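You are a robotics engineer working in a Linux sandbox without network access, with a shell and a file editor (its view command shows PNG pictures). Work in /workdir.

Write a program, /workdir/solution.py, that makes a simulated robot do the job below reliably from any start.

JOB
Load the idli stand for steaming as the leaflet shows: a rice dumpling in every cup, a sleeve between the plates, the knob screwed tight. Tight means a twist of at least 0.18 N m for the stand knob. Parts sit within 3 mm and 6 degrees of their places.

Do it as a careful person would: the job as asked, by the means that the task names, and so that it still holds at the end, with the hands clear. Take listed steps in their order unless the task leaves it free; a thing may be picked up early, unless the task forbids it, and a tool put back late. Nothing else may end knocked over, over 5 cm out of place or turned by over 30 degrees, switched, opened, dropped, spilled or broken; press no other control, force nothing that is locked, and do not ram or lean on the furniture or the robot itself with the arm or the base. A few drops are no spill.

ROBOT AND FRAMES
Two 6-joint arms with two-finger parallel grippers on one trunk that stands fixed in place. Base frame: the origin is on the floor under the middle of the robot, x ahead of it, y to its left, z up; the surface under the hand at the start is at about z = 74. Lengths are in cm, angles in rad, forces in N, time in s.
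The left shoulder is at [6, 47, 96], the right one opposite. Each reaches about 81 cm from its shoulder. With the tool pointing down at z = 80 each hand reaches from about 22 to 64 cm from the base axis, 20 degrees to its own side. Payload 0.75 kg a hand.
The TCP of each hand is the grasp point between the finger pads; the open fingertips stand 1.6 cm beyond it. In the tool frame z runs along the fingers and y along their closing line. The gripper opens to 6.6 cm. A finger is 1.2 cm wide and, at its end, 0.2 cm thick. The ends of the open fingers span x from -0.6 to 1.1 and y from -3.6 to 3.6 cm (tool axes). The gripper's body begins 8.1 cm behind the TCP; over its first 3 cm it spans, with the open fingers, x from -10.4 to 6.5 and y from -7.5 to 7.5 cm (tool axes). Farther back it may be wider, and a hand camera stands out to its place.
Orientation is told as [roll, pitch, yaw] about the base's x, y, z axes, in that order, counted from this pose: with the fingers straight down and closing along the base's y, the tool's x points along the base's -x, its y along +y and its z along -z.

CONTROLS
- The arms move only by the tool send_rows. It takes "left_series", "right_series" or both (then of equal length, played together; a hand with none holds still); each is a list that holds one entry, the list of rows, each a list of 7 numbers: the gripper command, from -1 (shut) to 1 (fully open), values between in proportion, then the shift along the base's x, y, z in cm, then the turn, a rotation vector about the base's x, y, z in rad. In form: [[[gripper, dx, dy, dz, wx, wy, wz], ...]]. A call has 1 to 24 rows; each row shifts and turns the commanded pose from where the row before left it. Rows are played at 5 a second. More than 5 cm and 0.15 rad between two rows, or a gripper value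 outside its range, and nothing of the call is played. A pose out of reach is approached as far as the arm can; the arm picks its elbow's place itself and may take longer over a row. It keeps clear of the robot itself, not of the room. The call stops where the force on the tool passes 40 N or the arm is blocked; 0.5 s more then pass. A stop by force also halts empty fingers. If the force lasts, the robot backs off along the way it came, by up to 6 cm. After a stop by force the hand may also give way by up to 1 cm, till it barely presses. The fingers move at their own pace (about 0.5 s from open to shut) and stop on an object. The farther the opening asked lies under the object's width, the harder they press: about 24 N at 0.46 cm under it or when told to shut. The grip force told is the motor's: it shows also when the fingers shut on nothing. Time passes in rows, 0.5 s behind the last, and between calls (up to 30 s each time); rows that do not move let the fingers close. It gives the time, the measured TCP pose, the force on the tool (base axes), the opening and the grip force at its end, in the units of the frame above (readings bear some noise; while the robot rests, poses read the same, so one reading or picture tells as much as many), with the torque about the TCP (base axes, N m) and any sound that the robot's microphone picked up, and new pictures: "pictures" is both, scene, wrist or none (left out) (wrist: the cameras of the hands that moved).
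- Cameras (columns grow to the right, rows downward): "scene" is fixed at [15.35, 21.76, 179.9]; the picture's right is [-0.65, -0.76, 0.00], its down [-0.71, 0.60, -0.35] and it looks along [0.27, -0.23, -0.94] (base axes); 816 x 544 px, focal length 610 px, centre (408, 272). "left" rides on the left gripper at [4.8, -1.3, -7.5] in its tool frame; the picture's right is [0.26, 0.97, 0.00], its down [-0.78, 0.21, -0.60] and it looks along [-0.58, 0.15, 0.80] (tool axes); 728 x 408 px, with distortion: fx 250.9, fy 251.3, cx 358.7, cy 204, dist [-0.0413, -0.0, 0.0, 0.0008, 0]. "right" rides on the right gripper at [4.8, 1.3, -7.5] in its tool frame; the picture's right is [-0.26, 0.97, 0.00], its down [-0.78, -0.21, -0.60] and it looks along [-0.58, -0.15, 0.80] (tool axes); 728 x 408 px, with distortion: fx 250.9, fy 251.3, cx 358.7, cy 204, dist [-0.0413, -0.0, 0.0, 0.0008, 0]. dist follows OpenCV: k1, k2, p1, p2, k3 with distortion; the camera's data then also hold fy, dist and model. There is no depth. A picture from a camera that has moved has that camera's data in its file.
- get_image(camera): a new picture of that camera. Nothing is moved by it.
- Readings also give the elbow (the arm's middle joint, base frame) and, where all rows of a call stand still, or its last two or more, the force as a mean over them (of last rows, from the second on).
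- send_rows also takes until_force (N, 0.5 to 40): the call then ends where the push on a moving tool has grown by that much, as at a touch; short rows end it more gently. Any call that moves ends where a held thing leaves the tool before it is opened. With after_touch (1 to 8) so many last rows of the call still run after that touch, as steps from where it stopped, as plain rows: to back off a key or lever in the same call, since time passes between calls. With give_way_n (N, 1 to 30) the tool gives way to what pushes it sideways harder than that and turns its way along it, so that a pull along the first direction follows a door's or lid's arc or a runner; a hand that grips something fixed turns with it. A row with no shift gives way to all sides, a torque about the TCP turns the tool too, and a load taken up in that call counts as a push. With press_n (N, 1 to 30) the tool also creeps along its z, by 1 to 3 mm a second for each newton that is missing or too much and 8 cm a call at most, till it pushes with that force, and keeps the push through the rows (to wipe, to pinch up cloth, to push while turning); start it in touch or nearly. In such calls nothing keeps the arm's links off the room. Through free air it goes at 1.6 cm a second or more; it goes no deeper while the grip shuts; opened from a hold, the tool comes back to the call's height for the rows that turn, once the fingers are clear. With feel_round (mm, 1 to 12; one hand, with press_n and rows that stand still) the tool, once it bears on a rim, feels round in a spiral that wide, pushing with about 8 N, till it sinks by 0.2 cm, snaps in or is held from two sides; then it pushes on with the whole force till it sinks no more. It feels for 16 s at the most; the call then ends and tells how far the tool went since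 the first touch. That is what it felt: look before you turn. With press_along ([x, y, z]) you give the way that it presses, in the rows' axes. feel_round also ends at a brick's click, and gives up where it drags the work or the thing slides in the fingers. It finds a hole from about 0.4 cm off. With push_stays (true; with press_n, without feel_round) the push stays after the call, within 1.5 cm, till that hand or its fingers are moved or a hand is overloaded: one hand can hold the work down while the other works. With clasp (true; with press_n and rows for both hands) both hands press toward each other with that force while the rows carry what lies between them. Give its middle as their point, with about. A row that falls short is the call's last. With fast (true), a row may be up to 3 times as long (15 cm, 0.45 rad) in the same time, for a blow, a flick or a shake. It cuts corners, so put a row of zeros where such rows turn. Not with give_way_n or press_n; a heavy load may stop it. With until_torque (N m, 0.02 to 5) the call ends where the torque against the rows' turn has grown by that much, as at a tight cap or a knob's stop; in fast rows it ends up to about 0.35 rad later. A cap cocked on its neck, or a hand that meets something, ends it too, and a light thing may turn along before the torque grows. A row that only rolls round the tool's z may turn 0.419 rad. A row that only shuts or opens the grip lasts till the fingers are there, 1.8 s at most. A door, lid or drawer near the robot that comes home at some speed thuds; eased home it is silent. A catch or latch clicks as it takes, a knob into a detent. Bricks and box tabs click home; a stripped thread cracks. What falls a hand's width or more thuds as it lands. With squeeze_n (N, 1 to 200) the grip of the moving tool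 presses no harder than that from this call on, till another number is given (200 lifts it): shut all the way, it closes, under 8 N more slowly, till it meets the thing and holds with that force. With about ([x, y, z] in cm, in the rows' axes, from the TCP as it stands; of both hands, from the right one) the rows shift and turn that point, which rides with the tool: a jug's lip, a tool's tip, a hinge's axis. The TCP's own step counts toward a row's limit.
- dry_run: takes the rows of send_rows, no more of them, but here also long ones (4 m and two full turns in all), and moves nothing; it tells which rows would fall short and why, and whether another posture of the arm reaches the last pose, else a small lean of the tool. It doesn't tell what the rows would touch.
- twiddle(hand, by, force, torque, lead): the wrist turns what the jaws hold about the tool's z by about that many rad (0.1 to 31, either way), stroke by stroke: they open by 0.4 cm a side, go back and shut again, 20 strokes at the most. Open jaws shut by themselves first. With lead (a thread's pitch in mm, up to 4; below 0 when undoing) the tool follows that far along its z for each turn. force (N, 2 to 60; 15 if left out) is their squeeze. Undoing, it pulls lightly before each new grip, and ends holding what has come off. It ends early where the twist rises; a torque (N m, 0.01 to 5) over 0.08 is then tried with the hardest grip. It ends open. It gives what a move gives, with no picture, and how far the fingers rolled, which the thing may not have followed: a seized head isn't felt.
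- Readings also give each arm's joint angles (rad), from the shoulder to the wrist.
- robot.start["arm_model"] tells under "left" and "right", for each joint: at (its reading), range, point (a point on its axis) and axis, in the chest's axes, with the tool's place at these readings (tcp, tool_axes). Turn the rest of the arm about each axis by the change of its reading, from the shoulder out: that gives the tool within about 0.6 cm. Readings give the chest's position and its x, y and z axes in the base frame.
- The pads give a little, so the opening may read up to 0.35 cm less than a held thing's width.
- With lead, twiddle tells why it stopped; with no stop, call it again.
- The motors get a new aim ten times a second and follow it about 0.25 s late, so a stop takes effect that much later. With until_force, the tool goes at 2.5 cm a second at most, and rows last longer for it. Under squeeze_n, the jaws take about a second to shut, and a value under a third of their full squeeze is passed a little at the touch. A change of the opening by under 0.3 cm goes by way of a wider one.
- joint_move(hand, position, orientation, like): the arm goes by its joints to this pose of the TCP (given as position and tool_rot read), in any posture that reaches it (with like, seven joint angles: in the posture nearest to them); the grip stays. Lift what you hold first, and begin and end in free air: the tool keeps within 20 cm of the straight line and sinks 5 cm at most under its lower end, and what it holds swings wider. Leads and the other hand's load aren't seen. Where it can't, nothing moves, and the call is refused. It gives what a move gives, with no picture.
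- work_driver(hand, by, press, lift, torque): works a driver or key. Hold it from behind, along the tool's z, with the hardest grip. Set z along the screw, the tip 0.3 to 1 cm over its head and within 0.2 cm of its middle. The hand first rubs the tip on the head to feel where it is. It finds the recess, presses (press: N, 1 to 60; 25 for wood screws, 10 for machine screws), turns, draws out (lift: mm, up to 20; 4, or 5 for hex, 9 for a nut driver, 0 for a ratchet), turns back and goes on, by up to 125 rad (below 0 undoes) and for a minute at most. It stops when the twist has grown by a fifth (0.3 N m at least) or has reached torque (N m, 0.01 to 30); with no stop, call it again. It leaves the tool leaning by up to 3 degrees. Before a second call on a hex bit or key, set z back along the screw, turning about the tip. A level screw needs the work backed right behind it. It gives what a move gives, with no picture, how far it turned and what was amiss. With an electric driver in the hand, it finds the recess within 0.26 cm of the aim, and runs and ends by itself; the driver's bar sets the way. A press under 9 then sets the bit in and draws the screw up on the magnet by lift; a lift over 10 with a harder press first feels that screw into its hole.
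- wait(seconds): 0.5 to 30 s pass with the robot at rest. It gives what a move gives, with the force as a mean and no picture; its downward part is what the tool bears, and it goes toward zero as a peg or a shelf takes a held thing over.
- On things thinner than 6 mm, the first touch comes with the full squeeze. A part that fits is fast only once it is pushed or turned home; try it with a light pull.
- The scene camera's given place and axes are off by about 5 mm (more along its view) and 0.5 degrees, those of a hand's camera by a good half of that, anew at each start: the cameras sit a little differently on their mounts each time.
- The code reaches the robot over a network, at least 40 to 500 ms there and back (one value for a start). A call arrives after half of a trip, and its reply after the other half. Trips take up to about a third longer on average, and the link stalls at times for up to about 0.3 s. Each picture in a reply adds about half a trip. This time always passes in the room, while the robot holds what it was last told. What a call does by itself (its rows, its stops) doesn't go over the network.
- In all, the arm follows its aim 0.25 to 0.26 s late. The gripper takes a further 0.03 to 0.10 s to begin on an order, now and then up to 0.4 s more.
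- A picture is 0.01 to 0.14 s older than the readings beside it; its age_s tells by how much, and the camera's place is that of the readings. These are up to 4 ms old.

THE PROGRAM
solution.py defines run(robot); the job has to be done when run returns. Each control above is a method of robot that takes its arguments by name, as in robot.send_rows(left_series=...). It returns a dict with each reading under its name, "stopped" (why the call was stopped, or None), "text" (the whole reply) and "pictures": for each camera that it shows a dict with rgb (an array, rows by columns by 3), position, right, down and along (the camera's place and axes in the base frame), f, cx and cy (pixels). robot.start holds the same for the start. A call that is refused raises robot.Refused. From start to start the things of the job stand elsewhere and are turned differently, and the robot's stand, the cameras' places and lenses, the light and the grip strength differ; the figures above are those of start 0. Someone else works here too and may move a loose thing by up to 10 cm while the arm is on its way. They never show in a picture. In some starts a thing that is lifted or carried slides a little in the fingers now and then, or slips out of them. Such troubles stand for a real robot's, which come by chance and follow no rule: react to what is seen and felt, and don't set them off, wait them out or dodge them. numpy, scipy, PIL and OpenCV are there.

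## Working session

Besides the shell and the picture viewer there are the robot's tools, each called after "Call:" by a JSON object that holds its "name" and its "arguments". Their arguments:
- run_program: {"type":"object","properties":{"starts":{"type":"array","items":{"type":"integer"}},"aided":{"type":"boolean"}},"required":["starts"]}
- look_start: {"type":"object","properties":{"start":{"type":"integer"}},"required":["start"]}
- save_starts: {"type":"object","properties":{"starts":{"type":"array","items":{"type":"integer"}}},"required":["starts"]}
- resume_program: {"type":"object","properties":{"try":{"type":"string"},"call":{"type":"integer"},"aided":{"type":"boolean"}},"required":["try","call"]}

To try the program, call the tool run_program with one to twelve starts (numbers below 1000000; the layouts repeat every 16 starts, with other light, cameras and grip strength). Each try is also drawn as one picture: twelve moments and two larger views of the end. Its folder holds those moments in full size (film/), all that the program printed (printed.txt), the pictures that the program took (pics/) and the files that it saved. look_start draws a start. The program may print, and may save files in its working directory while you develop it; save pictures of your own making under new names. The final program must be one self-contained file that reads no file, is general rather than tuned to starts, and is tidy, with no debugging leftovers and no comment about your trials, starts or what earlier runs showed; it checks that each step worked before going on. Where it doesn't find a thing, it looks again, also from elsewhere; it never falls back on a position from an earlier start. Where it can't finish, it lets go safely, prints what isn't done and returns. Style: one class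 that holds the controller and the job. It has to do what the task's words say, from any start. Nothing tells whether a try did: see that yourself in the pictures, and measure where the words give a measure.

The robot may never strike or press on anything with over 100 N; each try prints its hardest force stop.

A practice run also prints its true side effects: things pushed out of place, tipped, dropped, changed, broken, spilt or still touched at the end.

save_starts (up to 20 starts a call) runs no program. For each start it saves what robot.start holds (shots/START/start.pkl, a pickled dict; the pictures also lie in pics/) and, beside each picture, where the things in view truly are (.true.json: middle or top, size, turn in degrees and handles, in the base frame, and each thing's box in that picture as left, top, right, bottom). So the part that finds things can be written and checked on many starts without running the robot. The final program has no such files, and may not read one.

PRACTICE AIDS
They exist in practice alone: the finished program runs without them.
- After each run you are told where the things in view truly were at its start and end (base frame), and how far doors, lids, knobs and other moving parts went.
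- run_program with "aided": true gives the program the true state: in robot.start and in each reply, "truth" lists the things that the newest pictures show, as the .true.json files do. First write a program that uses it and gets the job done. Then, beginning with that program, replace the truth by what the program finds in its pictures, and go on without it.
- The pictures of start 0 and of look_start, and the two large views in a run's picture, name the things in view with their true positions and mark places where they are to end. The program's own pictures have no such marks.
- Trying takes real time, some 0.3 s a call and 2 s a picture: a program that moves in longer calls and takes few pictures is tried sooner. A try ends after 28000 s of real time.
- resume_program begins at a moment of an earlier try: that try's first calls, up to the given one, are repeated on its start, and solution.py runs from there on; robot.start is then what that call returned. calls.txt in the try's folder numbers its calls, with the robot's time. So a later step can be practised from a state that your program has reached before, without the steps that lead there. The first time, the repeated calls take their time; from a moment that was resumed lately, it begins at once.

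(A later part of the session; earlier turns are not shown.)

Call:
{"name": "run_program", "arguments": {"starts": [2,3,5,6,7,8,10,11,12,13], "aided": true}}

```text
start 2: the program ran to its end; ended at 860 s after 436 calls; force stops 0; side effects: none; picture: runs/021_start2/film.png
truly, at the start (base frame, cm): idli stand middle [54.6, 6.6, 82.2], turned -108.0 degrees; idli plate middle [48.5, 42.5, 76.5], turned 90.0 degrees; rice dumpling middle [43.4, -9.5, 76.6], turned 86.0 degrees; rice dumpling middle [43.3, -16.0, 76.6], turned 136.0 degrees; rice dumpling middle [42.6, -22.3, 76.6], turned -174.0 degrees; rice dumpling middle [42.5, -28.7, 76.6], turned -124.0 degrees; spacer sleeve middle [64.4, -12.3, 75.8], turned 86.0 degrees; idli plate middle [48.5, 25.5, 76.5], turned 107.0 degrees; rice dumpling middle [49.9, -10.3, 76.6], turned 106.0 degrees; rice dumpling middle [49.8, -16.7, 76.6], turned 156.0 degrees; rice dumpling middle [49.1, -23.0, 76.6], turned -154.0 degrees; rice dumpling middle [49.0, -29.4, 76.6], turned -104.0 degrees; spacer sleeve middle [63.9, -17.8, 75.8], turned 12.0 degrees; idli plate middle [62.7, 34.0, 76.5], turned 124.0 degrees; rice dumpling middle [56.4, -11.0, 76.6], turned 126.0 degrees; rice dumpling middle [56.3, -17.4, 76.6], turned 176.0 degrees
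truly, at the end (base frame, cm): idli stand middle [31.2, -2.1, 82.2], turned -120.0 degrees; idli plate middle [31.1, -2.1, 77.4], turned 61.0 degrees; rice dumpling middle [43.4, -9.5, 76.6], turned 86.0 degrees; rice dumpling middle [43.3, -16.0, 76.6], turned 136.0 degrees; rice dumpling middle [42.6, -22.3, 76.6], turned -174.0 degrees; rice dumpling middle [42.5, -28.7, 76.6], turned -124.0 degrees; spacer sleeve middle [34.7, -26.4, 74.9], turned -138.0 degrees; idli plate middle [31.2, -2.2, 80.6], turned 105.0 degrees; rice dumpling middle [49.9, -10.3, 76.6], turned 106.0 degrees; rice dumpling middle [49.8, -16.7, 76.6], turned 156.0 degrees; rice dumpling middle [49.1, -23.0, 76.6], turned -154.0 degrees; rice dumpling middle [49.0, -29.4, 76.6], turned -104.0 degrees; spacer sleeve middle [60.1, -16.8, 75.8], turned 14.0 degrees; idli plate middle [62.7, 34.0, 76.5], turned 124.0 degrees; stand knob middle [63.4, -27.7, 76.5], turned 86.0 degrees; dumpling board middle [53.4, -20.1, 74.4], turned -94.0 degrees
#96 Trouble: the right arm was stopped.
#156 Trouble: the right arm was stopped.
#215 Trouble: the right arm was stopped.
#237 Trouble: the stand is not where it was.
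#258 Trouble: the sleeve is not where it was.
#328 Trouble: the stand is not where it was.
#340 Trouble: the stand is not where it was.
#352 Trouble: the stand is not where it was.
#364 Trouble: the stand is not where it was.
#376 Trouble: the stand is not where it was.
#388 Trouble: the stand is not where it was.
#400 Trouble: the stand is not where it was.
#412 Trouble: the stand is not where it was.
#424 Trouble: the stand is not where it was.
#436 Trouble: the stand is not where it was.

start 3: the program ran to its end; ended at 946 s after 581 calls; force stops 2, the hardest at 43 N; side effects: none; picture: runs/021_start3/film.png
truly, at the start (base frame, cm): idli stand middle [54.5, 15.3, 82.2], turned -64.0 degrees; idli plate middle [48.5, 52.5, 76.5], turned 90.0 degrees; rice dumpling middle [44.5, -3.4, 76.6], turned 91.0 degrees; rice dumpling middle [44.9, -9.8, 76.6], turned 141.0 degrees; rice dumpling middle [44.7, -16.2, 76.6], turned -169.0 degrees; rice dumpling middle [45.1, -22.6, 76.6], turned -119.0 degrees; spacer sleeve middle [65.6, -4.4, 75.8], turned 91.0 degrees; idli plate middle [48.5, 35.5, 76.5], turned 107.0 degrees; rice dumpling middle [51.0, -3.5, 76.6], turned 111.0 degrees; rice dumpling middle [51.4, -9.9, 76.6], turned 161.0 degrees; rice dumpling middle [51.2, -16.3, 76.6], turned -149.0 degrees; rice dumpling middle [51.6, -22.7, 76.6], turned -99.0 degrees; spacer sleeve middle [65.7, -11.4, 75.8], turned 91.0 degrees; idli plate middle [62.7, 44.0, 76.5], turned 124.0 degrees; rice dumpling middle [57.5, -3.7, 76.6], turned 131.0 degrees; rice dumpling middle [57.9, -10.1, 76.6], turned -179.0 degrees
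truly, at the end (base frame, cm): idli plate middle [29.0, -22.7, 77.4], turned -179.0 degrees; rice dumpling middle [31.9, -19.5, 87.7], turned -20.0 degrees; rice dumpling middle [25.5, -19.6, 87.7], turned 27.0 degrees; idli plate middle [29.0, -22.8, 82.4], turned -134.0 degrees; rice dumpling middle [28.8, -18.3, 82.7], turned -12.0 degrees; idli plate middle [29.0, -22.8, 87.4], turned -179.0 degrees; rice dumpling middle [25.7, -19.6, 77.7], turned 63.0 degrees; stand knob middle [29.0, -22.8, 91.3], turned 113.0 degrees; dumpling board middle [55.2, -13.1, 74.4], turned -89.0 degrees
#483 Trouble: the right arm was stopped.
#489 Trouble: the right arm was stopped.
#495 Trouble: the right arm was stopped.
#509 Trouble: the stand is not where it was.
#521 Trouble: the stand is not where it was.
#533 Trouble: the stand is not where it was.
#545 Trouble: the stand is not where it was.
#557 Trouble: the stand is not where it was.
#569 Trouble: the stand is not where it was.
#581 Trouble: the stand is not where it was.

start 5: the program ran to its end; ended at 831 s after 499 calls; force stops 0; side effects: none; picture: runs/021_start5/film.png
truly, at the start (base frame, cm): idli stand middle [55.1, 14.2, 82.2], turned -66.0 degrees; idli plate middle [48.5, 52.5, 76.5], turned 90.0 degrees; rice dumpling middle [43.3, -1.4, 76.6], turned 89.0 degrees; rice dumpling middle [43.5, -7.8, 76.6], turned 139.0 degrees; rice dumpling middle [43.1, -14.2, 76.6], turned -171.0 degrees; rice dumpling middle [43.2, -20.6, 76.6], turned -121.0 degrees; spacer sleeve middle [64.3, -3.2, 75.8], turned 89.0 degrees; idli plate middle [48.5, 35.5, 76.5], turned 107.0 degrees; rice dumpling middle [49.8, -1.8, 76.6], turned 109.0 degrees; rice dumpling middle [50.0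, -8.2, 76.6], turned 159.0 degrees; rice dumpling middle [49.6, -14.6, 76.6], turned -151.0 degrees; rice dumpling middle [49.7, -21.0, 76.6], turned -101.0 degrees; spacer sleeve middle [64.2, -10.2, 75.8], turned 89.0 degrees; idli plate middle [62.7, 44.0, 76.5], turned 124.0 degrees; rice dumpling middle [56.3, -2.3, 76.6], turned 129.0 degrees; rice dumpling middle [56.5, -8.7, 76.6], turned 179.0 degrees
truly, at the end (base frame, cm): idli plate middle [31.0, -2.9, 77.4], turned 47.0 degrees; rice dumpling middle [30.9, 1.6, 87.6], turned 33.0 degrees; rice dumpling middle [35.5, -2.4, 87.6], turned 78.0 degrees; rice dumpling middle [26.7, -2.8, 87.7], turned -143.0 degrees; rice dumpling middle [31.3, -7.0, 87.7], turned -107.0 degrees; idli plate middle [31.0, -2.8, 82.4], turned 93.0 degrees; rice dumpling middle [34.3, -5.7, 82.7], turned 155.0 degrees; rice dumpling middle [27.9, -6.0, 82.7], turned -142.0 degrees; idli plate middle [31.0, -2.8, 87.4], turned 48.0 degrees; stand knob middle [31.0, -2.8, 90.6], turned 157.0 degrees; dumpling board middle [53.7, -11.5, 74.4], turned -91.0 degrees
#365 Trouble: the right arm was stopped.

start 6: the program ran to its end; ended at 1097 s after 651 calls; force stops 0; side effects: none; picture: runs/021_start6/film.png
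truly, at the start (base frame, cm): idli stand middle [52.5, 11.4, 82.2], turned -85.0 degrees; idli plate middle [48.5, 47.5, 76.5], turned 90.0 degrees; rice dumpling middle [42.7, -4.7, 76.6], turned -173.0 degrees; rice dumpling middle [44.0, -11.1, 76.6], turned 139.0 degrees; rice dumpling middle [43.6, -17.5, 76.6], turned -171.0 degrees; rice dumpling middle [43.7, -23.9, 76.6], turned -121.0 degrees; spacer sleeve middle [64.9, -6.5, 75.8], turned 89.0 degrees; idli plate middle [48.5, 30.5, 76.5], turned 107.0 degrees; rice dumpling middle [50.3, -5.1, 76.6], turned 109.0 degrees; rice dumpling middle [50.5, -11.5, 76.6], turned 159.0 degrees; rice dumpling middle [50.0, -17.9, 76.6], turned -151.0 degrees; rice dumpling middle [50.2, -24.3, 76.6], turned -101.0 degrees; spacer sleeve middle [64.7, -13.5, 75.8], turned 89.0 degrees; idli plate middle [62.7, 39.0, 76.5], turned 124.0 degrees; rice dumpling middle [56.8, -5.6, 76.6], turned 129.0 degrees; rice dumpling middle [57.0, -12.0, 76.6], turned 179.0 degrees
truly, at the end (base frame, cm): idli stand middle [29.1, -1.5, 82.2], turned 159.0 degrees; idli plate middle [29.0, -1.5, 77.4], turned -35.0 degrees; rice dumpling middle [28.3, 3.0, 87.7], turned 21.0 degrees; rice dumpling middle [29.9, -5.6, 87.7], turned 28.0 degrees; rice dumpling middle [24.9, -2.0, 87.7], turned 120.0 degrees; rice dumpling middle [33.4, -0.7, 87.7], turned -125.0 degrees; idli plate middle [29.1, -1.5, 82.4], turned 10.0 degrees; rice dumpling middle [26.7, -5.0, 82.7], turned 76.0 degrees; rice dumpling middle [32.9, -3.9, 82.7], turned 75.0 degrees; idli plate middle [29.1, -1.5, 87.4], turned -35.0 degrees; rice dumpling middle [29.9, -5.8, 77.7], turned -163.0 degrees; rice dumpling middle [24.8, -2.2, 77.7], turned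 -144.0 degrees; stand knob middle [29.1, -1.5, 90.6], turned 130.0 degrees; dumpling board middle [54.2, -14.8, 74.4], turned -91.0 degrees
#157 Trouble: the stand is not where it was.
#275 Trouble: the right arm was stopped.
#404 Trouble: the right arm was stopped.
#543 Trouble: the knob is not tight yet.
#555 Trouble: the stand is not where it was.
#567 Trouble: the stand is not where it was.
#579 Trouble: the stand is not where it was.
#591 Trouble: the stand is not where it was.
#603 Trouble: the stand is not where it was.
#615 Trouble: the stand is not where it was.
#627 Trouble: the stand is not where it was.
#639 Trouble: the stand is not where it was.
#651 Trouble: the stand is not where it was.

start 7: the program ran to its end; ended at 1350 s after 767 calls; force stops 0; side effects: none; picture: runs/021_start7/film.png
truly, at the start (base frame, cm): idli stand middle [60.0, 5.9, 82.2], turned -106.0 degrees; idli plate middle [48.5, 42.5, 76.5], turned 90.0 degrees; rice dumpling middle [43.5, -10.3, 76.6], turned 94.0 degrees; rice dumpling middle [44.2, -16.7, 76.6], turned 144.0 degrees; rice dumpling middle [44.3, -23.1, 76.6], turned -166.0 degrees; rice dumpling middle [45.1, -29.4, 76.6], turned -116.0 degrees; spacer sleeve middle [64.6, -10.3, 75.8], turned 94.0 degrees; idli plate middle [48.5, 25.5, 76.5], turned 107.0 degrees; rice dumpling middle [50.0, -10.2, 76.6], turned 114.0 degrees; rice dumpling middle [50.7, -16.5, 76.6], turned 164.0 degrees; rice dumpling middle [50.9, -22.9, 76.6], turned -146.0 degrees; rice dumpling middle [51.6, -29.3, 76.6], turned -96.0 degrees; spacer sleeve middle [63.4, -17.7, 75.8], turned -82.0 degrees; idli plate middle [62.7, 34.0, 76.5], turned 124.0 degrees; rice dumpling middle [56.5, -10.0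, 76.6], turned 134.0 degrees; rice dumpling middle [57.2, -16.4, 76.6], turned -176.0 degrees
truly, at the end (base frame, cm): idli stand middle [30.8, 0.3, 82.2], turned -147.0 degrees; idli plate middle [30.8, 0.3, 77.4], turned 50.0 degrees; rice dumpling middle [31.9, -3.8, 87.7], turned 71.0 degrees; rice dumpling middle [26.4, -0.7, 87.7], turned 159.0 degrees; rice dumpling middle [35.1, 1.8, 87.7], turned -81.0 degrees; rice dumpling middle [29.7, 4.7, 87.7], turned -2.0 degrees; idli plate middle [30.8, 0.3, 82.4], turned 95.0 degrees; rice dumpling middle [34.2, -2.5, 82.7], turned -134.0 degrees; rice dumpling middle [27.5, 3.3, 82.7], turned -169.0 degrees; rice dumpling middle [33.7, 3.8, 82.7], turned -77.0 degrees; idli plate middle [30.8, 0.4, 87.4], turned 60.0 degrees; rice dumpling middle [31.4, -4.1, 77.7], turned 150.0 degrees; rice dumpling middle [35.2, 0.7, 77.7], turned -17.0 degrees; rice dumpling middle [30.5, 4.7, 77.7], turned -176.0 degrees; stand knob middle [39.3, -3.1, 75.4], turned -18.0 degrees; dumpling board middle [54.7, -19.5, 74.4], turned -86.0 degrees
#57 Trouble: the stand is not where it was.
#510 Trouble: the knob does not go on the rod.
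#516 Trouble: the knob slipped out of the fingers.
#568 Trouble: the knob is not where it was.
#588 Trouble: the knob is not where it was.
#604 Trouble: the knob is not where it was.
#632 Trouble: the knob is not where it was.
#660 Trouble: the knob is not where it was.
#712 Trouble: the knob is not where it was.
#764 Trouble: the knob is not where it was.
#767 END ['run', 'work', 'f', 'recover', 'free', 'grip', 'send', 'call', 'f'] TimeoutError('cap')

start 8: the program ran to its end; ended at 1031 s after 500 calls; force stops 0; side effects: none; picture: runs/021_start8/film.png
truly, at the start (base frame, cm): idli stand middle [55.6, 3.1, 82.2], turned -103.0 degrees; idli plate middle [48.5, 42.5, 76.5], turned 90.0 degrees; rice dumpling middle [43.9, -12.7, 76.6], turned 86.0 degrees; rice dumpling middle [43.8, -19.1, 76.6], turned 136.0 degrees; rice dumpling middle [43.0, -25.4, 76.6], turned -174.0 degrees; rice dumpling middle [41.8, -31.4, 76.6], turned 30.0 degrees; spacer sleeve middle [64.9, -15.6, 75.8], turned 86.0 degrees; idli plate middle [48.5, 25.5, 76.5], turned 107.0 degrees; rice dumpling middle [50.4, -13.4, 76.6], turned 106.0 degrees; rice dumpling middle [50.2, -19.9, 76.6], turned 156.0 degrees; rice dumpling middle [49.5, -26.2, 76.6], turned -154.0 degrees; rice dumpling middle [49.3, -32.6, 76.6], turned -104.0 degrees; spacer sleeve middle [64.4, -22.6, 75.8], turned 86.0 degrees; idli plate middle [62.7, 34.0, 76.5], turned 124.0 degrees; rice dumpling middle [56.9, -14.2, 76.6], turned 126.0 degrees; rice dumpling middle [56.7, -20.6, 76.6], turned 176.0 degrees
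truly, at the end (base frame, cm): idli plate middle [30.9, -2.7, 77.4], turned -14.0 degrees; rice dumpling middle [33.1, -6.3, 87.7], turned -3.0 degrees; rice dumpling middle [34.6, -0.2, 87.7], turned 89.0 degrees; rice dumpling middle [27.0, -4.8, 87.7], turned 88.0 degrees; rice dumpling middle [28.7, 1.3, 87.7], turned 60.0 degrees; idli plate middle [31.0, -2.7, 82.4], turned 31.0 degrees; rice dumpling middle [29.9, -6.9, 82.7], turned 155.0 degrees; idli plate middle [31.0, -2.6, 87.4], turned -14.0 degrees; stand knob middle [30.9, -2.7, 90.6], turned 53.0 degrees; dumpling board middle [53.8, -23.3, 74.4], turned -94.0 degrees; plate board middle [55.5, 34.0, 74.4], turned -90.0 degrees
#138 Trouble: the dumpling is not where it was.

start 10: the program ran to its end; ended at 895 s after 517 calls; force stops 0; side effects: none; picture: runs/021_start10/film.png
truly, at the start (base frame, cm): idli stand middle [54.5, 9.9, 82.2], turned -79.0 degrees; idli plate middle [48.5, 47.5, 76.5], turned 90.0 degrees; rice dumpling middle [43.3, -6.0, 76.6], turned 89.0 degrees; rice dumpling middle [43.5, -12.4, 76.6], turned 139.0 degrees; rice dumpling middle [43.2, -18.8, 76.6], turned -171.0 degrees; rice dumpling middle [43.4, -25.2, 76.6], turned -121.0 degrees; spacer sleeve middle [64.4, -7.7, 75.8], turned 89.0 degrees; idli plate middle [48.5, 30.5, 76.5], turned 107.0 degrees; rice dumpling middle [49.8, -6.4, 76.6], turned 109.0 degrees; rice dumpling middle [50.0, -12.8, 76.6], turned 159.0 degrees; rice dumpling middle [49.6, -19.2, 76.6], turned -151.0 degrees; rice dumpling middle [49.9, -25.6, 76.6], turned -101.0 degrees; spacer sleeve middle [62.9, -16.2, 75.8], turned 174.0 degrees; idli plate middle [62.7, 39.0, 76.5], turned 124.0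 degrees; rice dumpling middle [56.3, -6.8, 76.6], turned 129.0 degrees; rice dumpling middle [56.5, -13.2, 76.6], turned 179.0 degrees
truly, at the end (base frame, cm): idli plate middle [30.9, -2.7, 77.4], turned 46.0 degrees; rice dumpling middle [30.9, -7.0, 87.7], turned 34.0 degrees; rice dumpling middle [35.4, -2.6, 87.7], turned 123.0 degrees; rice dumpling middle [26.3, -2.7, 87.7], turned -169.0 degrees; rice dumpling middle [30.8, 1.8, 87.7], turned -162.0 degrees; idli plate middle [30.9, -2.7, 82.4], turned 91.0 degrees; rice dumpling middle [27.8, -5.8, 82.7], turned -138.0 degrees; rice dumpling middle [34.1, -5.8, 82.7], turned -36.0 degrees; idli plate middle [30.9, -2.7, 87.4], turned 46.0 degrees; stand knob middle [30.9, -2.7, 90.6], turned -100.0 degrees; dumpling board middle [53.8, -16.1, 74.4], turned -91.0 degrees
#174 Trouble: the stand is not where it was.

start 11: the program ran to its end; ended at 1060 s after 529 calls; force stops 0; side effects: none; picture: runs/021_start11/film.png
truly, at the start (base frame, cm): idli stand middle [61.3, 5.3, 82.2], turned -99.0 degrees; idli plate middle [48.5, 42.5, 76.5], turned 90.0 degrees; rice dumpling middle [42.7, -10.8, 76.6], turned 93.0 degrees; rice dumpling middle [43.4, -17.2, 76.6], turned 143.0 degrees; rice dumpling middle [43.5, -23.6, 76.6], turned -167.0 degrees; rice dumpling middle [44.2, -30.0, 76.6], turned -117.0 degrees; spacer sleeve middle [63.9, -11.0, 75.8], turned 93.0 degrees; idli plate middle [48.5, 25.5, 76.5], turned 107.0 degrees; rice dumpling middle [49.2, -10.7, 76.6], turned 113.0 degrees; rice dumpling middle [49.9, -17.1, 76.6], turned 163.0 degrees; rice dumpling middle [50.0, -23.5, 76.6], turned -147.0 degrees; rice dumpling middle [50.7, -29.9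, 76.6], turned -97.0 degrees; spacer sleeve middle [64.3, -18.0, 75.8], turned 93.0 degrees; idli plate middle [62.7, 34.0, 76.5], turned 124.0 degrees; rice dumpling middle [55.8, -10.7, 76.6], turned 133.0 degrees; rice dumpling middle [56.4, -17.0, 76.6], turned -177.0 degrees
truly, at the end (base frame, cm): idli plate middle [31.1, -2.6, 77.4], turned 55.0 degrees; rice dumpling middle [26.9, -3.0, 87.7], turned 22.0 degrees; rice dumpling middle [35.6, -1.8, 87.7], turned 157.0 degrees; rice dumpling middle [30.5, 1.8, 87.7], turned 161.0 degrees; rice dumpling middle [28.6, -6.1, 82.7], turned -160.0 degrees; idli plate middle [31.1, -2.5, 82.4], turned 100.0 degrees; rice dumpling middle [34.9, -5.1, 82.7], turned 174.0 degrees; rice dumpling middle [31.8, -6.9, 87.7], turned -54.0 degrees; idli plate middle [31.2, -2.6, 87.4], turned 55.0 degrees; stand knob middle [31.2, -2.6, 90.6], turned -83.0 degrees; dumpling board middle [53.9, -20.1, 74.4], turned -87.0 degrees; plate board middle [55.5, 34.0, 74.4], turned -90.0 degrees
#228 Trouble: the right arm was stopped.
#413 Trouble: the dumpling is not where it was.

start 12: the program ran to its end; ended at 1199 s after 651 calls; force stops 0; side effects: none; picture: runs/021_start12/film.png
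truly, at the start (base frame, cm): idli stand middle [53.8, 3.8, 82.2], turned 87.0 degrees; idli plate middle [48.5, 42.5, 76.5], turned 90.0 degrees; rice dumpling middle [44.4, -9.8, 76.6], turned 89.0 degrees; rice dumpling middle [44.6, -16.2, 76.6], turned 139.0 degrees; rice dumpling middle [44.2, -22.6, 76.6], turned -171.0 degrees; rice dumpling middle [44.4, -29.0, 76.6], turned -121.0 degrees; spacer sleeve middle [65.4, -11.5, 75.8], turned 89.0 degrees; idli plate middle [48.5, 25.5, 76.5], turned 107.0 degrees; rice dumpling middle [50.9, -10.2, 76.6], turned 109.0 degrees; rice dumpling middle [51.1, -16.6, 76.6], turned 159.0 degrees; rice dumpling middle [50.7, -23.0, 76.6], turned -151.0 degrees; rice dumpling middle [50.9, -29.4, 76.6], turned -101.0 degrees; spacer sleeve middle [65.3, -18.5, 75.8], turned 89.0 degrees; idli plate middle [62.7, 34.0, 76.5], turned 124.0 degrees; rice dumpling middle [57.4, -10.6, 76.6], turned 129.0 degrees; rice dumpling middle [57.6, -17.0, 76.6], turned 179.0 degrees
truly, at the end (base frame, cm): idli plate middle [31.5, -2.1, 77.4], turned -70.0 degrees; rice dumpling middle [35.7, -4.0, 87.7], turned -65.0 degrees; rice dumpling middle [29.8, -6.3, 87.7], turned 19.0 degrees; rice dumpling middle [27.5, -0.6, 87.6], turned 62.0 degrees; rice dumpling middle [33.6, 1.6, 87.7], turned 94.0 degrees; idli plate middle [31.5, -2.3, 82.4], turned -25.0 degrees; rice dumpling middle [27.5, -4.0, 82.7], turned 159.0 degrees; idli plate middle [31.5, -2.2, 87.4], turned -70.0 degrees; stand knob middle [31.5, -2.2, 90.6], turned 121.0 degrees; plate board middle [55.5, 34.0, 74.4], turned -90.0 degrees; dumpling board middle [54.8, -19.9, 74.4], turned -91.0 degrees
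#56 Trouble: the stand is not where it was.
#130 Trouble: the right arm was stopped.
#280 Trouble: the right arm was stopped.
#328 Trouble: the right arm was stopped.
#448 Trouble: the right arm was stopped.
#595 Trouble: the right arm was stopped.
#624 Trouble: the knob is not tight yet.

start 13: the program ran to its end; ended at 1205 s after 658 calls; force stops 3, the hardest at 46 N; side effects: none; picture: runs/021_start13/film.png
truly, at the start (base frame, cm): idli stand middle [55.8, 5.5, 82.2], turned -87.0 degrees; idli plate middle [47.9, 40.7, 76.5], turned 92.0 degrees; rice dumpling middle [44.5, -12.1, 76.6], turned 89.0 degrees; rice dumpling middle [44.6, -18.5, 76.6], turned 139.0 degrees; rice dumpling middle [44.2, -24.9, 76.6], turned -171.0 degrees; rice dumpling middle [44.3, -31.3, 76.6], turned -121.0 degrees; spacer sleeve middle [67.1, -12.4, 75.8], turned 157.0 degrees; idli plate middle [48.6, 23.7, 76.5], turned 109.0 degrees; rice dumpling middle [51.0, -12.5, 76.6], turned 109.0 degrees; rice dumpling middle [51.1, -18.9, 76.6], turned 159.0 degrees; rice dumpling middle [50.6, -25.3, 76.6], turned -151.0 degrees; rice dumpling middle [50.8, -31.7, 76.6], turned -101.0 degrees; spacer sleeve middle [65.2, -19.5, 75.8], turned -81.0 degrees; idli plate middle [62.4, 32.8, 76.5], turned 126.0 degrees; rice dumpling middle [57.4, -13.0, 76.6], turned 129.0 degrees; rice dumpling middle [57.6, -19.4, 76.6], turned 179.0 degrees
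truly, at the end (base frame, cm): idli plate middle [29.5, -23.0, 77.4], turned -169.0 degrees; rice dumpling middle [26.8, -26.5, 87.7], turned -137.0 degrees; rice dumpling middle [32.7, -25.5, 87.8], turned -35.0 degrees; rice dumpling middle [32.0, -19.5, 87.7], turned 129.0 degrees; idli plate middle [29.5, -23.0, 82.4], turned -124.0 degrees; idli plate middle [29.5, -23.0, 87.4], turned -170.0 degrees; stand knob middle [29.5, -22.9, 91.3], turned 45.0 degrees; dumpling board middle [54.8, -22.2, 74.4], turned -91.0 degrees; plate board middle [55.2, 32.5, 74.4], turned -88.0 degrees
#67 Trouble: the left arm was stopped.
#116 Trouble: the dumpling is not where it was.
#345 Trouble: the right arm was stopped.
#495 Trouble: the right arm was stopped.
#566 Trouble: the right arm was stopped.
#572 Trouble: the right arm was stopped.
#578 Trouble: the right arm was stopped.
#584 Trouble: the right arm was stopped.
#598 Trouble: the stand is not where it was.
#610 Trouble: the stand is not where it was.
#622 Trouble: the stand is not where it was.
#634 Trouble: the stand is not where it was.
#646 Trouble: the stand is not where it was.
#658 Trouble: the stand is not where it was.
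```

```bash
cd /workdir && ls runs | tail -12 && for s in 5 8 10 11 12 6; do echo "=== $s"; grep -E "roll|thread|knob|== .*(knob|tighten|end)" runs/021_start$s/log.txt | grep -v "^T \|^    #" | sed -e 's/\[(/(/g' | cut -c1-230 | awk 'NR<=6 || /roll.*(torque|Torque)/ || /==/ || /thread/' | head -24; done
```

```text
019_start1
020_start1
021_start10
021_start11
021_start12
021_start13
021_start2
021_start3
021_start5
021_start6
021_start7
021_start8
=== 5
== #405 t=672 add_knob
   took t=682.5 knob [ 62.56 -18.23  74.72] yaw 27 tilt 25 w 3.03 (62.6, -17.8, 79.3, 178.0, 1)]
   took t=711.2 knob [ 30.04 -21.79  73.83] yaw 0 tilt 0 w 3.05 (30.1, -21.3, 78.7, 107.0, 0)]
   PUSH #441 knob 0.6:[0.02 0.06 0.03][array([0. , 0.1])] -1.0:[ 0.08 -0.07  0.18][array([0., 0.])]
   SHIFT #442 ('idli stand', 82) (31.1, -2.3, -82.0) -> (31.1, -2.1, -84.0) ['add_knob', 'start_thread', 'roll']
   SHIFT #442 ('idli plate', 77) (31.1, -2.4, 61.0) -> (31.1, -2.2, 59.0) ['add_knob', 'start_thread', 'roll']
   SHIFT #442 ('idli plate', 82) (31.0, -2.3, 107.0) -> (31.0, -2.1, 105.0) ['add_knob', 'start_thread', 'roll']
   SHIFT #442 ('idli plate', 87) (31.0, -2.4, 63.0) -> (31.0, -2.1, 60.0) ['add_knob', 'start_thread', 'roll']
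   SHIFT #443 ('idli stand', 82) (31.1, -2.1, -84.0) -> (30.9, -2.5, -84.0) ['work', 'add_knob', 'start_thread']
   SHIFT #443 ('idli plate', 78) (31.1, -2.3, 61.0) -> (30.9, -2.6, 59.0) ['work', 'add_knob', 'start_thread']
   SHIFT #443 ('idli plate', 83) (31.0, -2.3, 107.0) -> (30.9, -2.5, 105.0) ['work', 'add_knob', 'start_thread']
   SHIFT #444 ('idli stand', 82) (30.9, -2.5, -84.0) -> (31.1, -2.5, -83.0) ['work', 'add_knob', 'start_thread']
   SHIFT #444 ('idli plate', 78) (30.9, -2.6, 59.0) -> (31.1, -2.6, 60.0) ['work', 'add_knob', 'start_thread']
   SHIFT #444 ('idli plate', 82) (31.0, -2.1, 105.0) -> (31.0, -2.5, 106.0) ['work', 'add_knob', 'start_thread']
   thread True
== #446 t=733 tighten
   roll #485 2.05 [31.06 -2.95 91.97] M -0.34 F [-1.7, -0.7, -0.9] stopped in row 14 (right hand): the torque grew by the amount asked; the commanded pose is now the measured one (31.0, -2.6, 90.6, 160.0, 0)] (31.0, -2.6, 82.2, -9
   roll #491 0.76 [31.13 -3.26 92.55] M -0.26 F [0.5, 1.3, 0.2] stopped in row 3 (right hand): the torque grew by the amount asked; the commanded pose is now the measured one (31.0, -2.8, 90.6, 156.0, 0)] (31.0, -2.8, 82.2, -96.0,
== #499 t=831 end
=== 8
== #404 t=828 add_knob
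   took t=841.7 knob [ 63.5  -30.98  74.69] yaw -14 tilt 25 w 2.95 []
   took t=871.4 knob [ 30.22 -21.97  73.99] yaw 0 tilt 0 w 2.99 []
   PUSH #436 knob 0.6:[ 0.05 -0.03 -0.  ][] -1.0:[ 0.19 -0.01  0.41][]
   roll #437 2.69 [31.3  -2.15 92.83] M 0.04 F [2.3, 0.9, 3.5] None [] (31.5, -2.2, 82.2, -112.0, 0)]
   SHIFT #438 ('idli stand', 83) (31.5, -1.9, -112.0) -> (31.2, -2.4, -111.0) ['work', 'add_knob', 'start_thread']
   SHIFT #439 ('idli stand', 82) (31.6, -2.1, -112.0) -> (31.2, -2.4, -111.0) ['work', 'add_knob', 'start_thread']
   SHIFT #439 ('idli plate', 82) (31.6, -2.1, 106.0) -> (31.2, -2.3, 106.0) ['work', 'add_knob', 'start_thread']
   thread True
== #441 t=899 tighten
   roll #485 -2.62 [31.09 -2.47 92.07] M -0.12 F [-0.3, 3.9, 1.1] stopped in row 2 (right hand): the torque grew by the amount asked; the commanded pose is now the measured one [] (31.0, -2.5, 82.2, 174.0, 0)]
   roll #491 -2.25 [31.2  -2.66 93.02] M -0.16 F [0.3, 0.9, 2.5] stopped in row 7 (right hand): the torque grew by the amount asked; the commanded pose is now the measured one [] (31.0, -2.7, 82.2, 173.0, 0)]
== #500 t=1030 end
=== 10
== #428 t=734 add_knob
   took t=745.0 knob [ 64.07 -23.27  74.76] yaw 22 tilt 25 w 3.02 []
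   took t=770.6 knob [ 29.98 -22.03  73.91] yaw 0 tilt 0 w 3.01 []
   PUSH #459 knob 0.6:[-0.03 -0.05 -0.19][] -1.0:[0.07 0.08 0.31][]
   SHIFT #460 ('idli stand', 82) (31.2, -1.9, -98.0) -> (31.0, -2.1, -97.0) ['add_knob', 'start_thread', 'roll']
   SHIFT #460 ('idli plate', 82) (31.1, -1.9, 106.0) -> (31.1, -2.1, 107.0) ['add_knob', 'start_thread', 'roll']
   SHIFT #460 ('idli plate', 87) (31.1, -2.0, 62.0) -> (31.0, -2.2, 62.0) ['add_knob', 'start_thread', 'roll']
   SHIFT #461 ('idli stand', 82) (31.0, -2.1, -97.0) -> (31.0, -2.5, -96.0) ['work', 'add_knob', 'start_thread']
   SHIFT #461 ('idli plate', 78) (31.2, -1.8, 61.0) -> (31.0, -2.5, 63.0) ['work', 'add_knob', 'start_thread']
   SHIFT #461 ('idli plate', 83) (31.2, -1.8, 61.0) -> (31.0, -2.5, 108.0) ['work', 'add_knob', 'start_thread']
   SHIFT #462 ('idli plate', 82) (31.1, -2.1, 107.0) -> (31.1, -2.5, 108.0) ['work', 'add_knob', 'start_thread']
   thread True
== #464 t=793 tighten
   roll #503 1.71 [30.85 -2.7  92.05] M -0.15 F [-1.0, -1.7, 1.6] stopped in row 13 (right hand): the torque grew by the amount asked; the commanded pose is now the measured one [] (31.2, -2.8, 82.2, -114.0, 0)]
   roll #509 1.08 [30.46 -2.69 92.43] M -0.21 F [-0.9, 1.2, 0.0] stopped in row 6 (right hand): the torque grew by the amount asked; the commanded pose is now the measured one [] (30.9, -2.7, 82.2, -114.0, 0)]
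== #517 t=895 end
=== 11
== #437 t=867 add_knob
   took t=882.9 knob [ 64.45 -26.98  74.69] yaw 19 tilt 25 w 2.98 (64.6, -26.5, 78.9, 94.0, 1)]
   took t=917.2 knob [ 30.25 -21.92  74.01] yaw 0 tilt 0 w 2.98 (30.9, -21.6, 78.5, -149.0, 1)]
   PUSH #472 knob 0.6:[ 0.03 -0.06 -0.09][] -1.0:[ 0.02 -0.04  0.5 ][]
   roll #473 2.69 [31.23 -2.46 93.23] M 0.01 F [1.6, 6.6, 10.2] None (31.3, -2.4, 91.3, 72.0, 0)] []
   SHIFT #474 ('idli plate', 77) (31.3, -2.4, 60.0) -> (31.2, -2.7, 61.0) ['work', 'add_knob', 'start_thread']
   SHIFT #474 ('idli plate', 82) (31.3, -2.3, 105.0) -> (31.2, -2.6, 106.0) ['work', 'add_knob', 'start_thread']
   SHIFT #475 ('idli plate', 87) (31.4, -2.5, 60.0) -> (31.3, -2.7, 61.0) ['work', 'add_knob', 'start_thread']
   thread True
== #477 t=942 tighten
   roll #515 1.37 [31.04 -2.87 91.89] M -0.14 F [2.4, 2.2, 2.9] stopped in row 12 (right hand): the torque grew by the amount asked; the commanded pose is now the measured one (31.2, -2.8, 90.6, -56.0, 0)] []
   roll #521 1.23 [31.23 -2.77 92.72] M -0.21 F [0.7, 1.3, 2.8] stopped in row 8 (right hand): the torque grew by the amount asked; the commanded pose is now the measured one (31.2, -2.6, 90.6, -84.0, 0)] []
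== #529 t=1060 end
=== 12
== #501 t=930 add_knob
   took t=947.5 knob [ 63.95 -25.97  74.86] yaw 20 tilt 25 w 3.0 (63.4, -26.6, 79.0, 61.0, 1)]
   took t=979.7 knob [ 30.35 -21.7   73.91] yaw 0 tilt 0 w 2.98 (30.1, -21.6, 78.8, 180.0, 0)]
   PUSH #538 knob 0.6:[-0.06  0.03  0.02][array([0. , 0.1])] -1.0:[0.08 0.18 0.83][array([0.1, 0.3])]
   thread False
   PUSH #547 knob 0.6:[-0.01  0.12  0.41][array([-0.1,  0.3])] -1.0:[ 0.15 -0.2   0.22][array([0., 0.])]
   SHIFT #549 ('idli stand', 82) (31.2, -2.2, 89.0) -> (31.1, -2.7, 91.0) ['work', 'add_knob', 'start_thread']
   SHIFT #549 ('idli plate', 77) (31.2, -2.4, 60.0) -> (31.1, -2.8, 62.0) ['work', 'add_knob', 'start_thread']
   SHIFT #549 ('idli plate', 82) (31.3, -2.4, 105.0) -> (31.2, -2.7, 106.0) ['work', 'add_knob', 'start_thread']
   SHIFT #549 ('idli plate', 87) (31.2, -2.3, 60.0) -> (31.1, -2.7, 62.0) ['work', 'add_knob', 'start_thread']
   thread True
== #552 t=1017 tighten
   roll #590 1.91 [31.19 -2.57 92.03] M -0.11 F [0.2, 0.1, 4.6] stopped in row 13 (right hand): the torque grew by the amount asked; the commanded pose is now the measured one (31.2, -2.8, 90.6, -118.0, 0)] (31.2, -2.8, 82.2, 65.0
== #605 t=1124 tighten
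   roll #612 0.09 [31.23 -1.75 91.82] M -0.14 F [0.2, 2.2, 2.0] stopped in row 2 (right hand): the torque grew by the amount asked; the commanded pose is now the measured one (31.1, -2.1, 90.6, -123.0, 0)] []
== #632 t=1168 tighten
   roll #639 0.13 [31.61 -1.95 91.95] M -0.16 F [0.0, 1.8, 2.7] stopped in row 2 (right hand): the torque grew by the amount asked; the commanded pose is now the measured one (31.5, -2.1, 90.6, 141.0, 0)] []
   roll #645 0.46 [31.71 -1.91 92.43] M -0.25 F [0.5, 0.9, 2.0] stopped in row 6 (right hand): the torque grew by the amount asked; the commanded pose is now the measured one (31.5, -2.2, 90.6, 120.0, 0)] []
== #651 t=1198 end
=== 6
== #446 t=761 add_knob
   took t=774.0 knob [ 62.86 -20.69  74.74] yaw 25 tilt 25 w 3.03 (62.6, -20.5, 79.2, -149.0, 0)]
   took t=798.7 knob [ 30.16 -21.95  73.8 ] yaw 0 tilt 0 w 3.02 (30.1, -21.5, 78.9, 143.0, 1)]
   PUSH #478 knob 0.6:[0.03 0.04 0.19][array([0. , 0.1])] -1.0:[0.04 0.02 0.16][array([0. , 0.1])]
   roll #479 2.69 [30.9  -2.45 92.24] M 0.01 F [-0.9, -1.5, 11.7] None (30.7, -2.3, 91.3, 2.0, 0)] (30.7, -2.3, 82.2, -105.0, 0)]
   SHIFT #480 ('idli stand', 82) (30.7, -2.4, -105.0) -> (30.5, -2.5, -105.0) ['work', 'add_knob', 'start_thread']
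   SHIFT #481 ('idli stand', 82) (30.5, -2.5, -105.0) -> (30.4, -2.2, -107.0) ['work', 'add_knob', 'start_thread']
   SHIFT #481 ('idli plate', 78) (30.4, -2.7, 61.0) -> (30.3, -2.3, 59.0) ['work', 'add_knob', 'start_thread']
   SHIFT #481 ('idli plate', 82) (30.8, -2.2, 106.0) -> (30.4, -2.2, 104.0) ['work', 'add_knob', 'start_thread']
   thread True
== #483 t=821 tighten
   roll #526 -1.67 [30.16 -2.18 91.87] M -0.18 F [1.3, 3.0, 0.4] stopped in row 4 (right hand): the torque grew by the amount asked; the commanded pose is now the measured one (29.6, -1.9, 90.6, 126.0, 0)] (29.6, -1.9, 82.2, 157.0
== #651 t=1096 end
```

```bash
cd /workdir && ls runs/021_start2 && grep -vE "^    #.*(dumpling|plate|rod|stand|sleeve) " runs/021_start2/log.txt | cut -c1-260 | head -70
```

```text
calls.txt
film
film.png
fits.pkl
log.txt
pics
printed.txt
solution.py
state_106.pkl
state_127.pkl
state_147.pkl
state_156.pkl
state_166.pkl
state_184.pkl
state_203.pkl
state_215.pkl
state_225.pkl
state_237.pkl
state_254.pkl
state_258.pkl
state_267.pkl
state_27.pkl
state_328.pkl
state_340.pkl
state_352.pkl
state_364.pkl
state_376.pkl
state_388.pkl
state_400.pkl
state_412.pkl
state_424.pkl
state_436.pkl
state_53.pkl
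state_87.pkl
state_96.pkl
== #27 t=60 bring_stand
   took t=81.1 stand [54.48  6.74 73.72] yaw -80 tilt 48 w 0.75 []
   SHIFT #41 ('idli stand', 84) (30.9, -1.9, -120.0) -> (31.0, -2.1, -120.0) ['work', 'bring_stand', 'carry']
T [('stand', 31.1, -2.1, 82.2, -120.0, 0)]
== #53 t=106 add_plate
   took t=123.3 plate [48.17 42.69 75.  ] yaw -67 tilt 40 w 2.0 [(48.4, 42.5, 79.5, 90.0, 0)]
   SHIFT #78 ('idli stand', 82) (31.1, -2.0, -120.0) -> (31.1, -2.2, -120.0) ['push_down', 'carry', 'carry']
   PUSH #81 plate 0.6:[-0.07  0.    0.03][array([-0.1,  0. ])] -1.0:[ 0.03 -0.01  0.11][array([ 0. , -0.1])] -1.8:[0.04 0.   0.18] -4.4:[-0.04  0.04  0.13] -6.9:[ 0.03 -0.04 -0.04] -9.5:[ 0.01  0.   -0.14] -12.0:[ 0.07  0.02 -0.06] -14.6:[-0.04  0.1  -0.  ]
   PUSHED True
T [('stand', 31.1, -2.2, 82.2, -120.0, 0), ('plate', 31.1, -2.2, 77.4, 60.0, 0)]
== #87 t=177 add_dumpling
   took t=193.1 dumpling [ 56.09 -10.88  74.97] yaw 36 tilt 12 w 3.6 [(49.9, -10.3, 76.6, 106.0, 0), (49.8, -16.7, 76.6, 156.0, 0), (56.3, -11.1, 78.8, 127.0, 1), (56.3, -17.4, 76.6, 176.0, 0)]
  #96 send_rows stopped in row 11 (right hand): the held thing left the tool; the commanded pose is now the measured one ['stopped in row 11 (right hand): the held thing left the tool; the commanded pose is now the measured one']
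   SLIP 196.3 [21.77, 25.08, 101.34] [49.27, -5.44, 90.93]
T [('stand', 31.1, -2.2, 82.2, -120.0, 0), ('plate', 31.1, -2.2, 77.4, 60.0, 0)]
Trouble: the right arm was stopped.
== #96 t=196 recover
T [('stand', 31.1, -2.2, 82.2, -120.0, 0), ('plate', 31.1, -2.2, 77.4, 60.0, 0)]
== #106 t=214 add_dumpling
   took t=232.8 dumpling [ 56.05 -17.27  74.97] yaw 31 tilt 12 w 3.59 [(49.8, -16.7, 76.6, 156.0, 0), (54.5, -9.1, 76.6, 127.0, 0), (56.3, -17.3, 79.2, 177.0, 0)]
T [('stand', 31.1, -2.2, 82.2, -120.0, 0), ('plate', 31.1, -2.2, 77.4, 60.0, 0), ('dumpl', 29.8, 2.2, 77.7, 120.0, 0)]
== #127 t=253 add_dumpling
   took t=271.6 dumpling [ 55.35 -23.63  75.04] yaw 25 tilt 12 w 3.57 [(49.8, -16.7, 76.6, 156.0, 0), (49.1, -23.0, 76.6, -154.0, 0), (49.0, -29.4, 76.6, -104.0, 0)]
T [('stand', 31.1, -2.2, 82.2, -120.0, 0), ('plate', 31.1, -2.2, 77.4, 60.0, 0), ('dumpl', 29.8, 2.2, 77.7, 120.0, 0)]
== #147 t=290 add_dumpling
  #156 send_rows stopped in row 4 (right hand): the held thing left the tool; the commanded pose is now the measured one ['stopped in row 4 (right hand): the held thing left the tool; the commanded pose is now the measured one']
   SLIP 309.4 [21.8, 25.06, 101.37] [55.86, -30.35, 80.95]
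T [('stand', 31.1, -2.2, 82.2, -120.0, 0), ('plate', 31.1, -2.2, 77.4, 60.0, 0), ('dumpl', 29.8, 2.2, 77.7, 120.0, 0)]
Trouble: the right arm was stopped.
== #156 t=309 recover
T [('stand', 31.1, -2.2, 82.2, -120.0, 0), ('plate', 31.1, -2.2, 77.4, 60.0, 0), ('dumpl', 29.8, 2.2, 77.7, 120.0, 0)]
== #166 t=326 add_dumpling
   took t=344.8 dumpling [ 55.05 -30.08  75.05] yaw 19 tilt 12 w 3.58 [(49.0, -29.4, 76.6, -104.0, 0)]
T [('stand', 31.1, -2.2, 82.2, -120.0, 0), ('plate', 31.1, -2.2, 77.4, 60.0, 0), ('dumpl', 29.8, 2.2, 77.7, 120.0, 0)]
== #184 t=360 add_dumpling
   took t=378.8 dumpling [54.24 -9.08 74.95] yaw 38 tilt 12 w 3.58 [(49.9, -10.3, 76.6, 106.0, 0), (49.8, -16.7, 76.6, 156.0, 0), (54.5, -9.3, 79.0, 127.0, 0)]
T [('stand', 31.1, -2.2, 82.2, -120.0, 0), ('plate', 31.1, -2.2, 77.4, 60.0, 0), ('dumpl', 32.4, -6.5, 77.7, 146.0, 0), ('dumpl', 29.8, 2.2, 77.7, 120.0, 0)]
== #203 t=397 add_sleeve
   took t=420.8 sleeve [ 63.7  -17.75  74.8 ] yaw 72 tilt 42 w 1.96 [(64.4, -12.3, 75.8, 86.0, 0), (63.6, -17.8, 78.2, 7.0, 1)]
  #215 send_rows stopped in row 8 (right hand): the held thing left the tool; the commanded pose is now the measured one ['stopped in row 8 (right hand): the held thing left the tool; the commanded pose is now the measured one']
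   SLIP 423.1 [21.8, 25.06, 101.36] [54.03, -15.88, 84.74]
T [('stand', 31.1, -2.2, 82.2, -120.0, 0), ('plate', 31.1, -2.2, 77.4, 60.0, 0), ('dumpl', 32.4, -6.5, 77.7, 146.0, 0), ('dumpl', 29.8, 2.2, 77.7, 120.0, 0)]
Trouble: the right arm was stopped.
== #215 t=423 recover
T [('stand', 31.1, -2.2, 82.2, -120.0, 0), ('plate', 31.1, -2.2, 77.4, 60.0, 0), ('dumpl', 32.4, -6.5, 77.7, 146.0, 0), ('dumpl', 29.8, 2.2, 77.7, 120.0, 0)]
== #225 t=440 add_sleeve
   took t=458.6 sleeve [ 64.17 -12.09  74.75] yaw 1 tilt 42 w 2.08 [(64.4, -12.4, 78.3, 86.0, 0), (60.1, -16.8, 75.8, 14.0, 0)]
T [('stand', 31.1, -2.2, 82.2, -120.0, 0), ('plate', 31.1, -2.2, 77.4, 60.0, 0), ('sleev', 30.9, -8.8, 94.6, 175.0, 1), ('dumpl', 32.4, -6.5, 77.7, 146.0, 0), ('dumpl', 29.8, 2.2, 77.7, 120.0, 0)]
Trouble: the stand is not where it was.
== #237 t=464 recover
T [('stand', 31.1, -2.2, 82.2, -120.0, 0), ('plate', 31.1, -2.2, 77.4, 60.0, 0), ('dumpl', 32.4, -6.5, 77.7, 146.0, 0), ('dumpl', 29.8, 2.2, 77.7, 120.0, 0)]
== #254 t=494 add_sleeve
T [('stand', 31.1, -2.2, 82.2, -120.0, 0), ('plate', 31.1, -2.2, 77.4, 60.0, 0), ('dumpl', 32.4, -6.5, 77.7, 146.0, 0), ('dumpl', 29.8, 2.2, 77.7, 120.0, 0)]
Trouble: the sleeve is not where it was.
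== #258 t=504 recover
T [('stand', 31.1, -2.2, 82.2, -120.0, 0), ('plate', 31.1, -2.2, 77.4, 60.0, 0), ('dumpl', 32.4, -6.5, 77.7, 146.0, 0), ('dumpl', 29.8, 2.2, 77.7, 120.0, 0)]
== #267 t=521 add_plate
   took t=540.2 plate [48.29 25.69 74.9 ] yaw -95 tilt 40 w 2.01 [(48.5, 25.5, 79.4, 107.0, 0)]
   PUSH #288 plate 0.6:[ 0.02  0.01 -0.03][array([ 0.1, -0.1])] -1.0:[ 0.01 -0.21  0.65][array([ 0.1, -0.2])]
   PUSHED False
   PUSH #301 plate 0.6:[-0.02  0.01  0.03][array([ 0.1, -0.2])] -1.0:[ 0.08 -0.1   0.77][array([ 0.2, -0.2])]
   PUSHED False
   SHIFT #318 ('idli plate', 82) (31.1, -2.2, 60.0) -> (31.2, -2.2, 105.0) ['push_down', 'carry', 'carry']
   PUSH #318 plate 0.6:[-0.02  0.03  0.03][array([0.1, 0.1])] -1.0:[-0.    0.01  0.06][array([0.1, 0.1])] -1.8:[-0.05  0.03  0.25] -3.8:[-0.03  0.01  0.04] -5.7:[-0.08  0.1  -0.06] -7.7:[-0.01  0.09  0.12] -9.6:[0.01 0.02 0.06]
   PUSHED True
T [('stand', 31.2, -2.1, 82.2, -120.0, 0), ('plate', 31.1, -2.1, 77.4, 61.0, 0), ('plate', 31.2, -2.2, 80.6, 105.0, 0), ('dumpl', 32.4, -6.5, 77.7, 146.0, 0), ('dumpl', 29.8, 2.2, 77.7, 120.0, 0)]
Trouble: the stand is not where it was.
== #328 t=651 recover
T [('stand', 31.2, -2.1, 82.2, -120.0, 0), ('plate', 31.1, -2.1, 77.4, 61.0, 0), ('plate', 31.2, -2.2, 80.6, 105.0, 0)]
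Trouble: the stand is not where it was.
```

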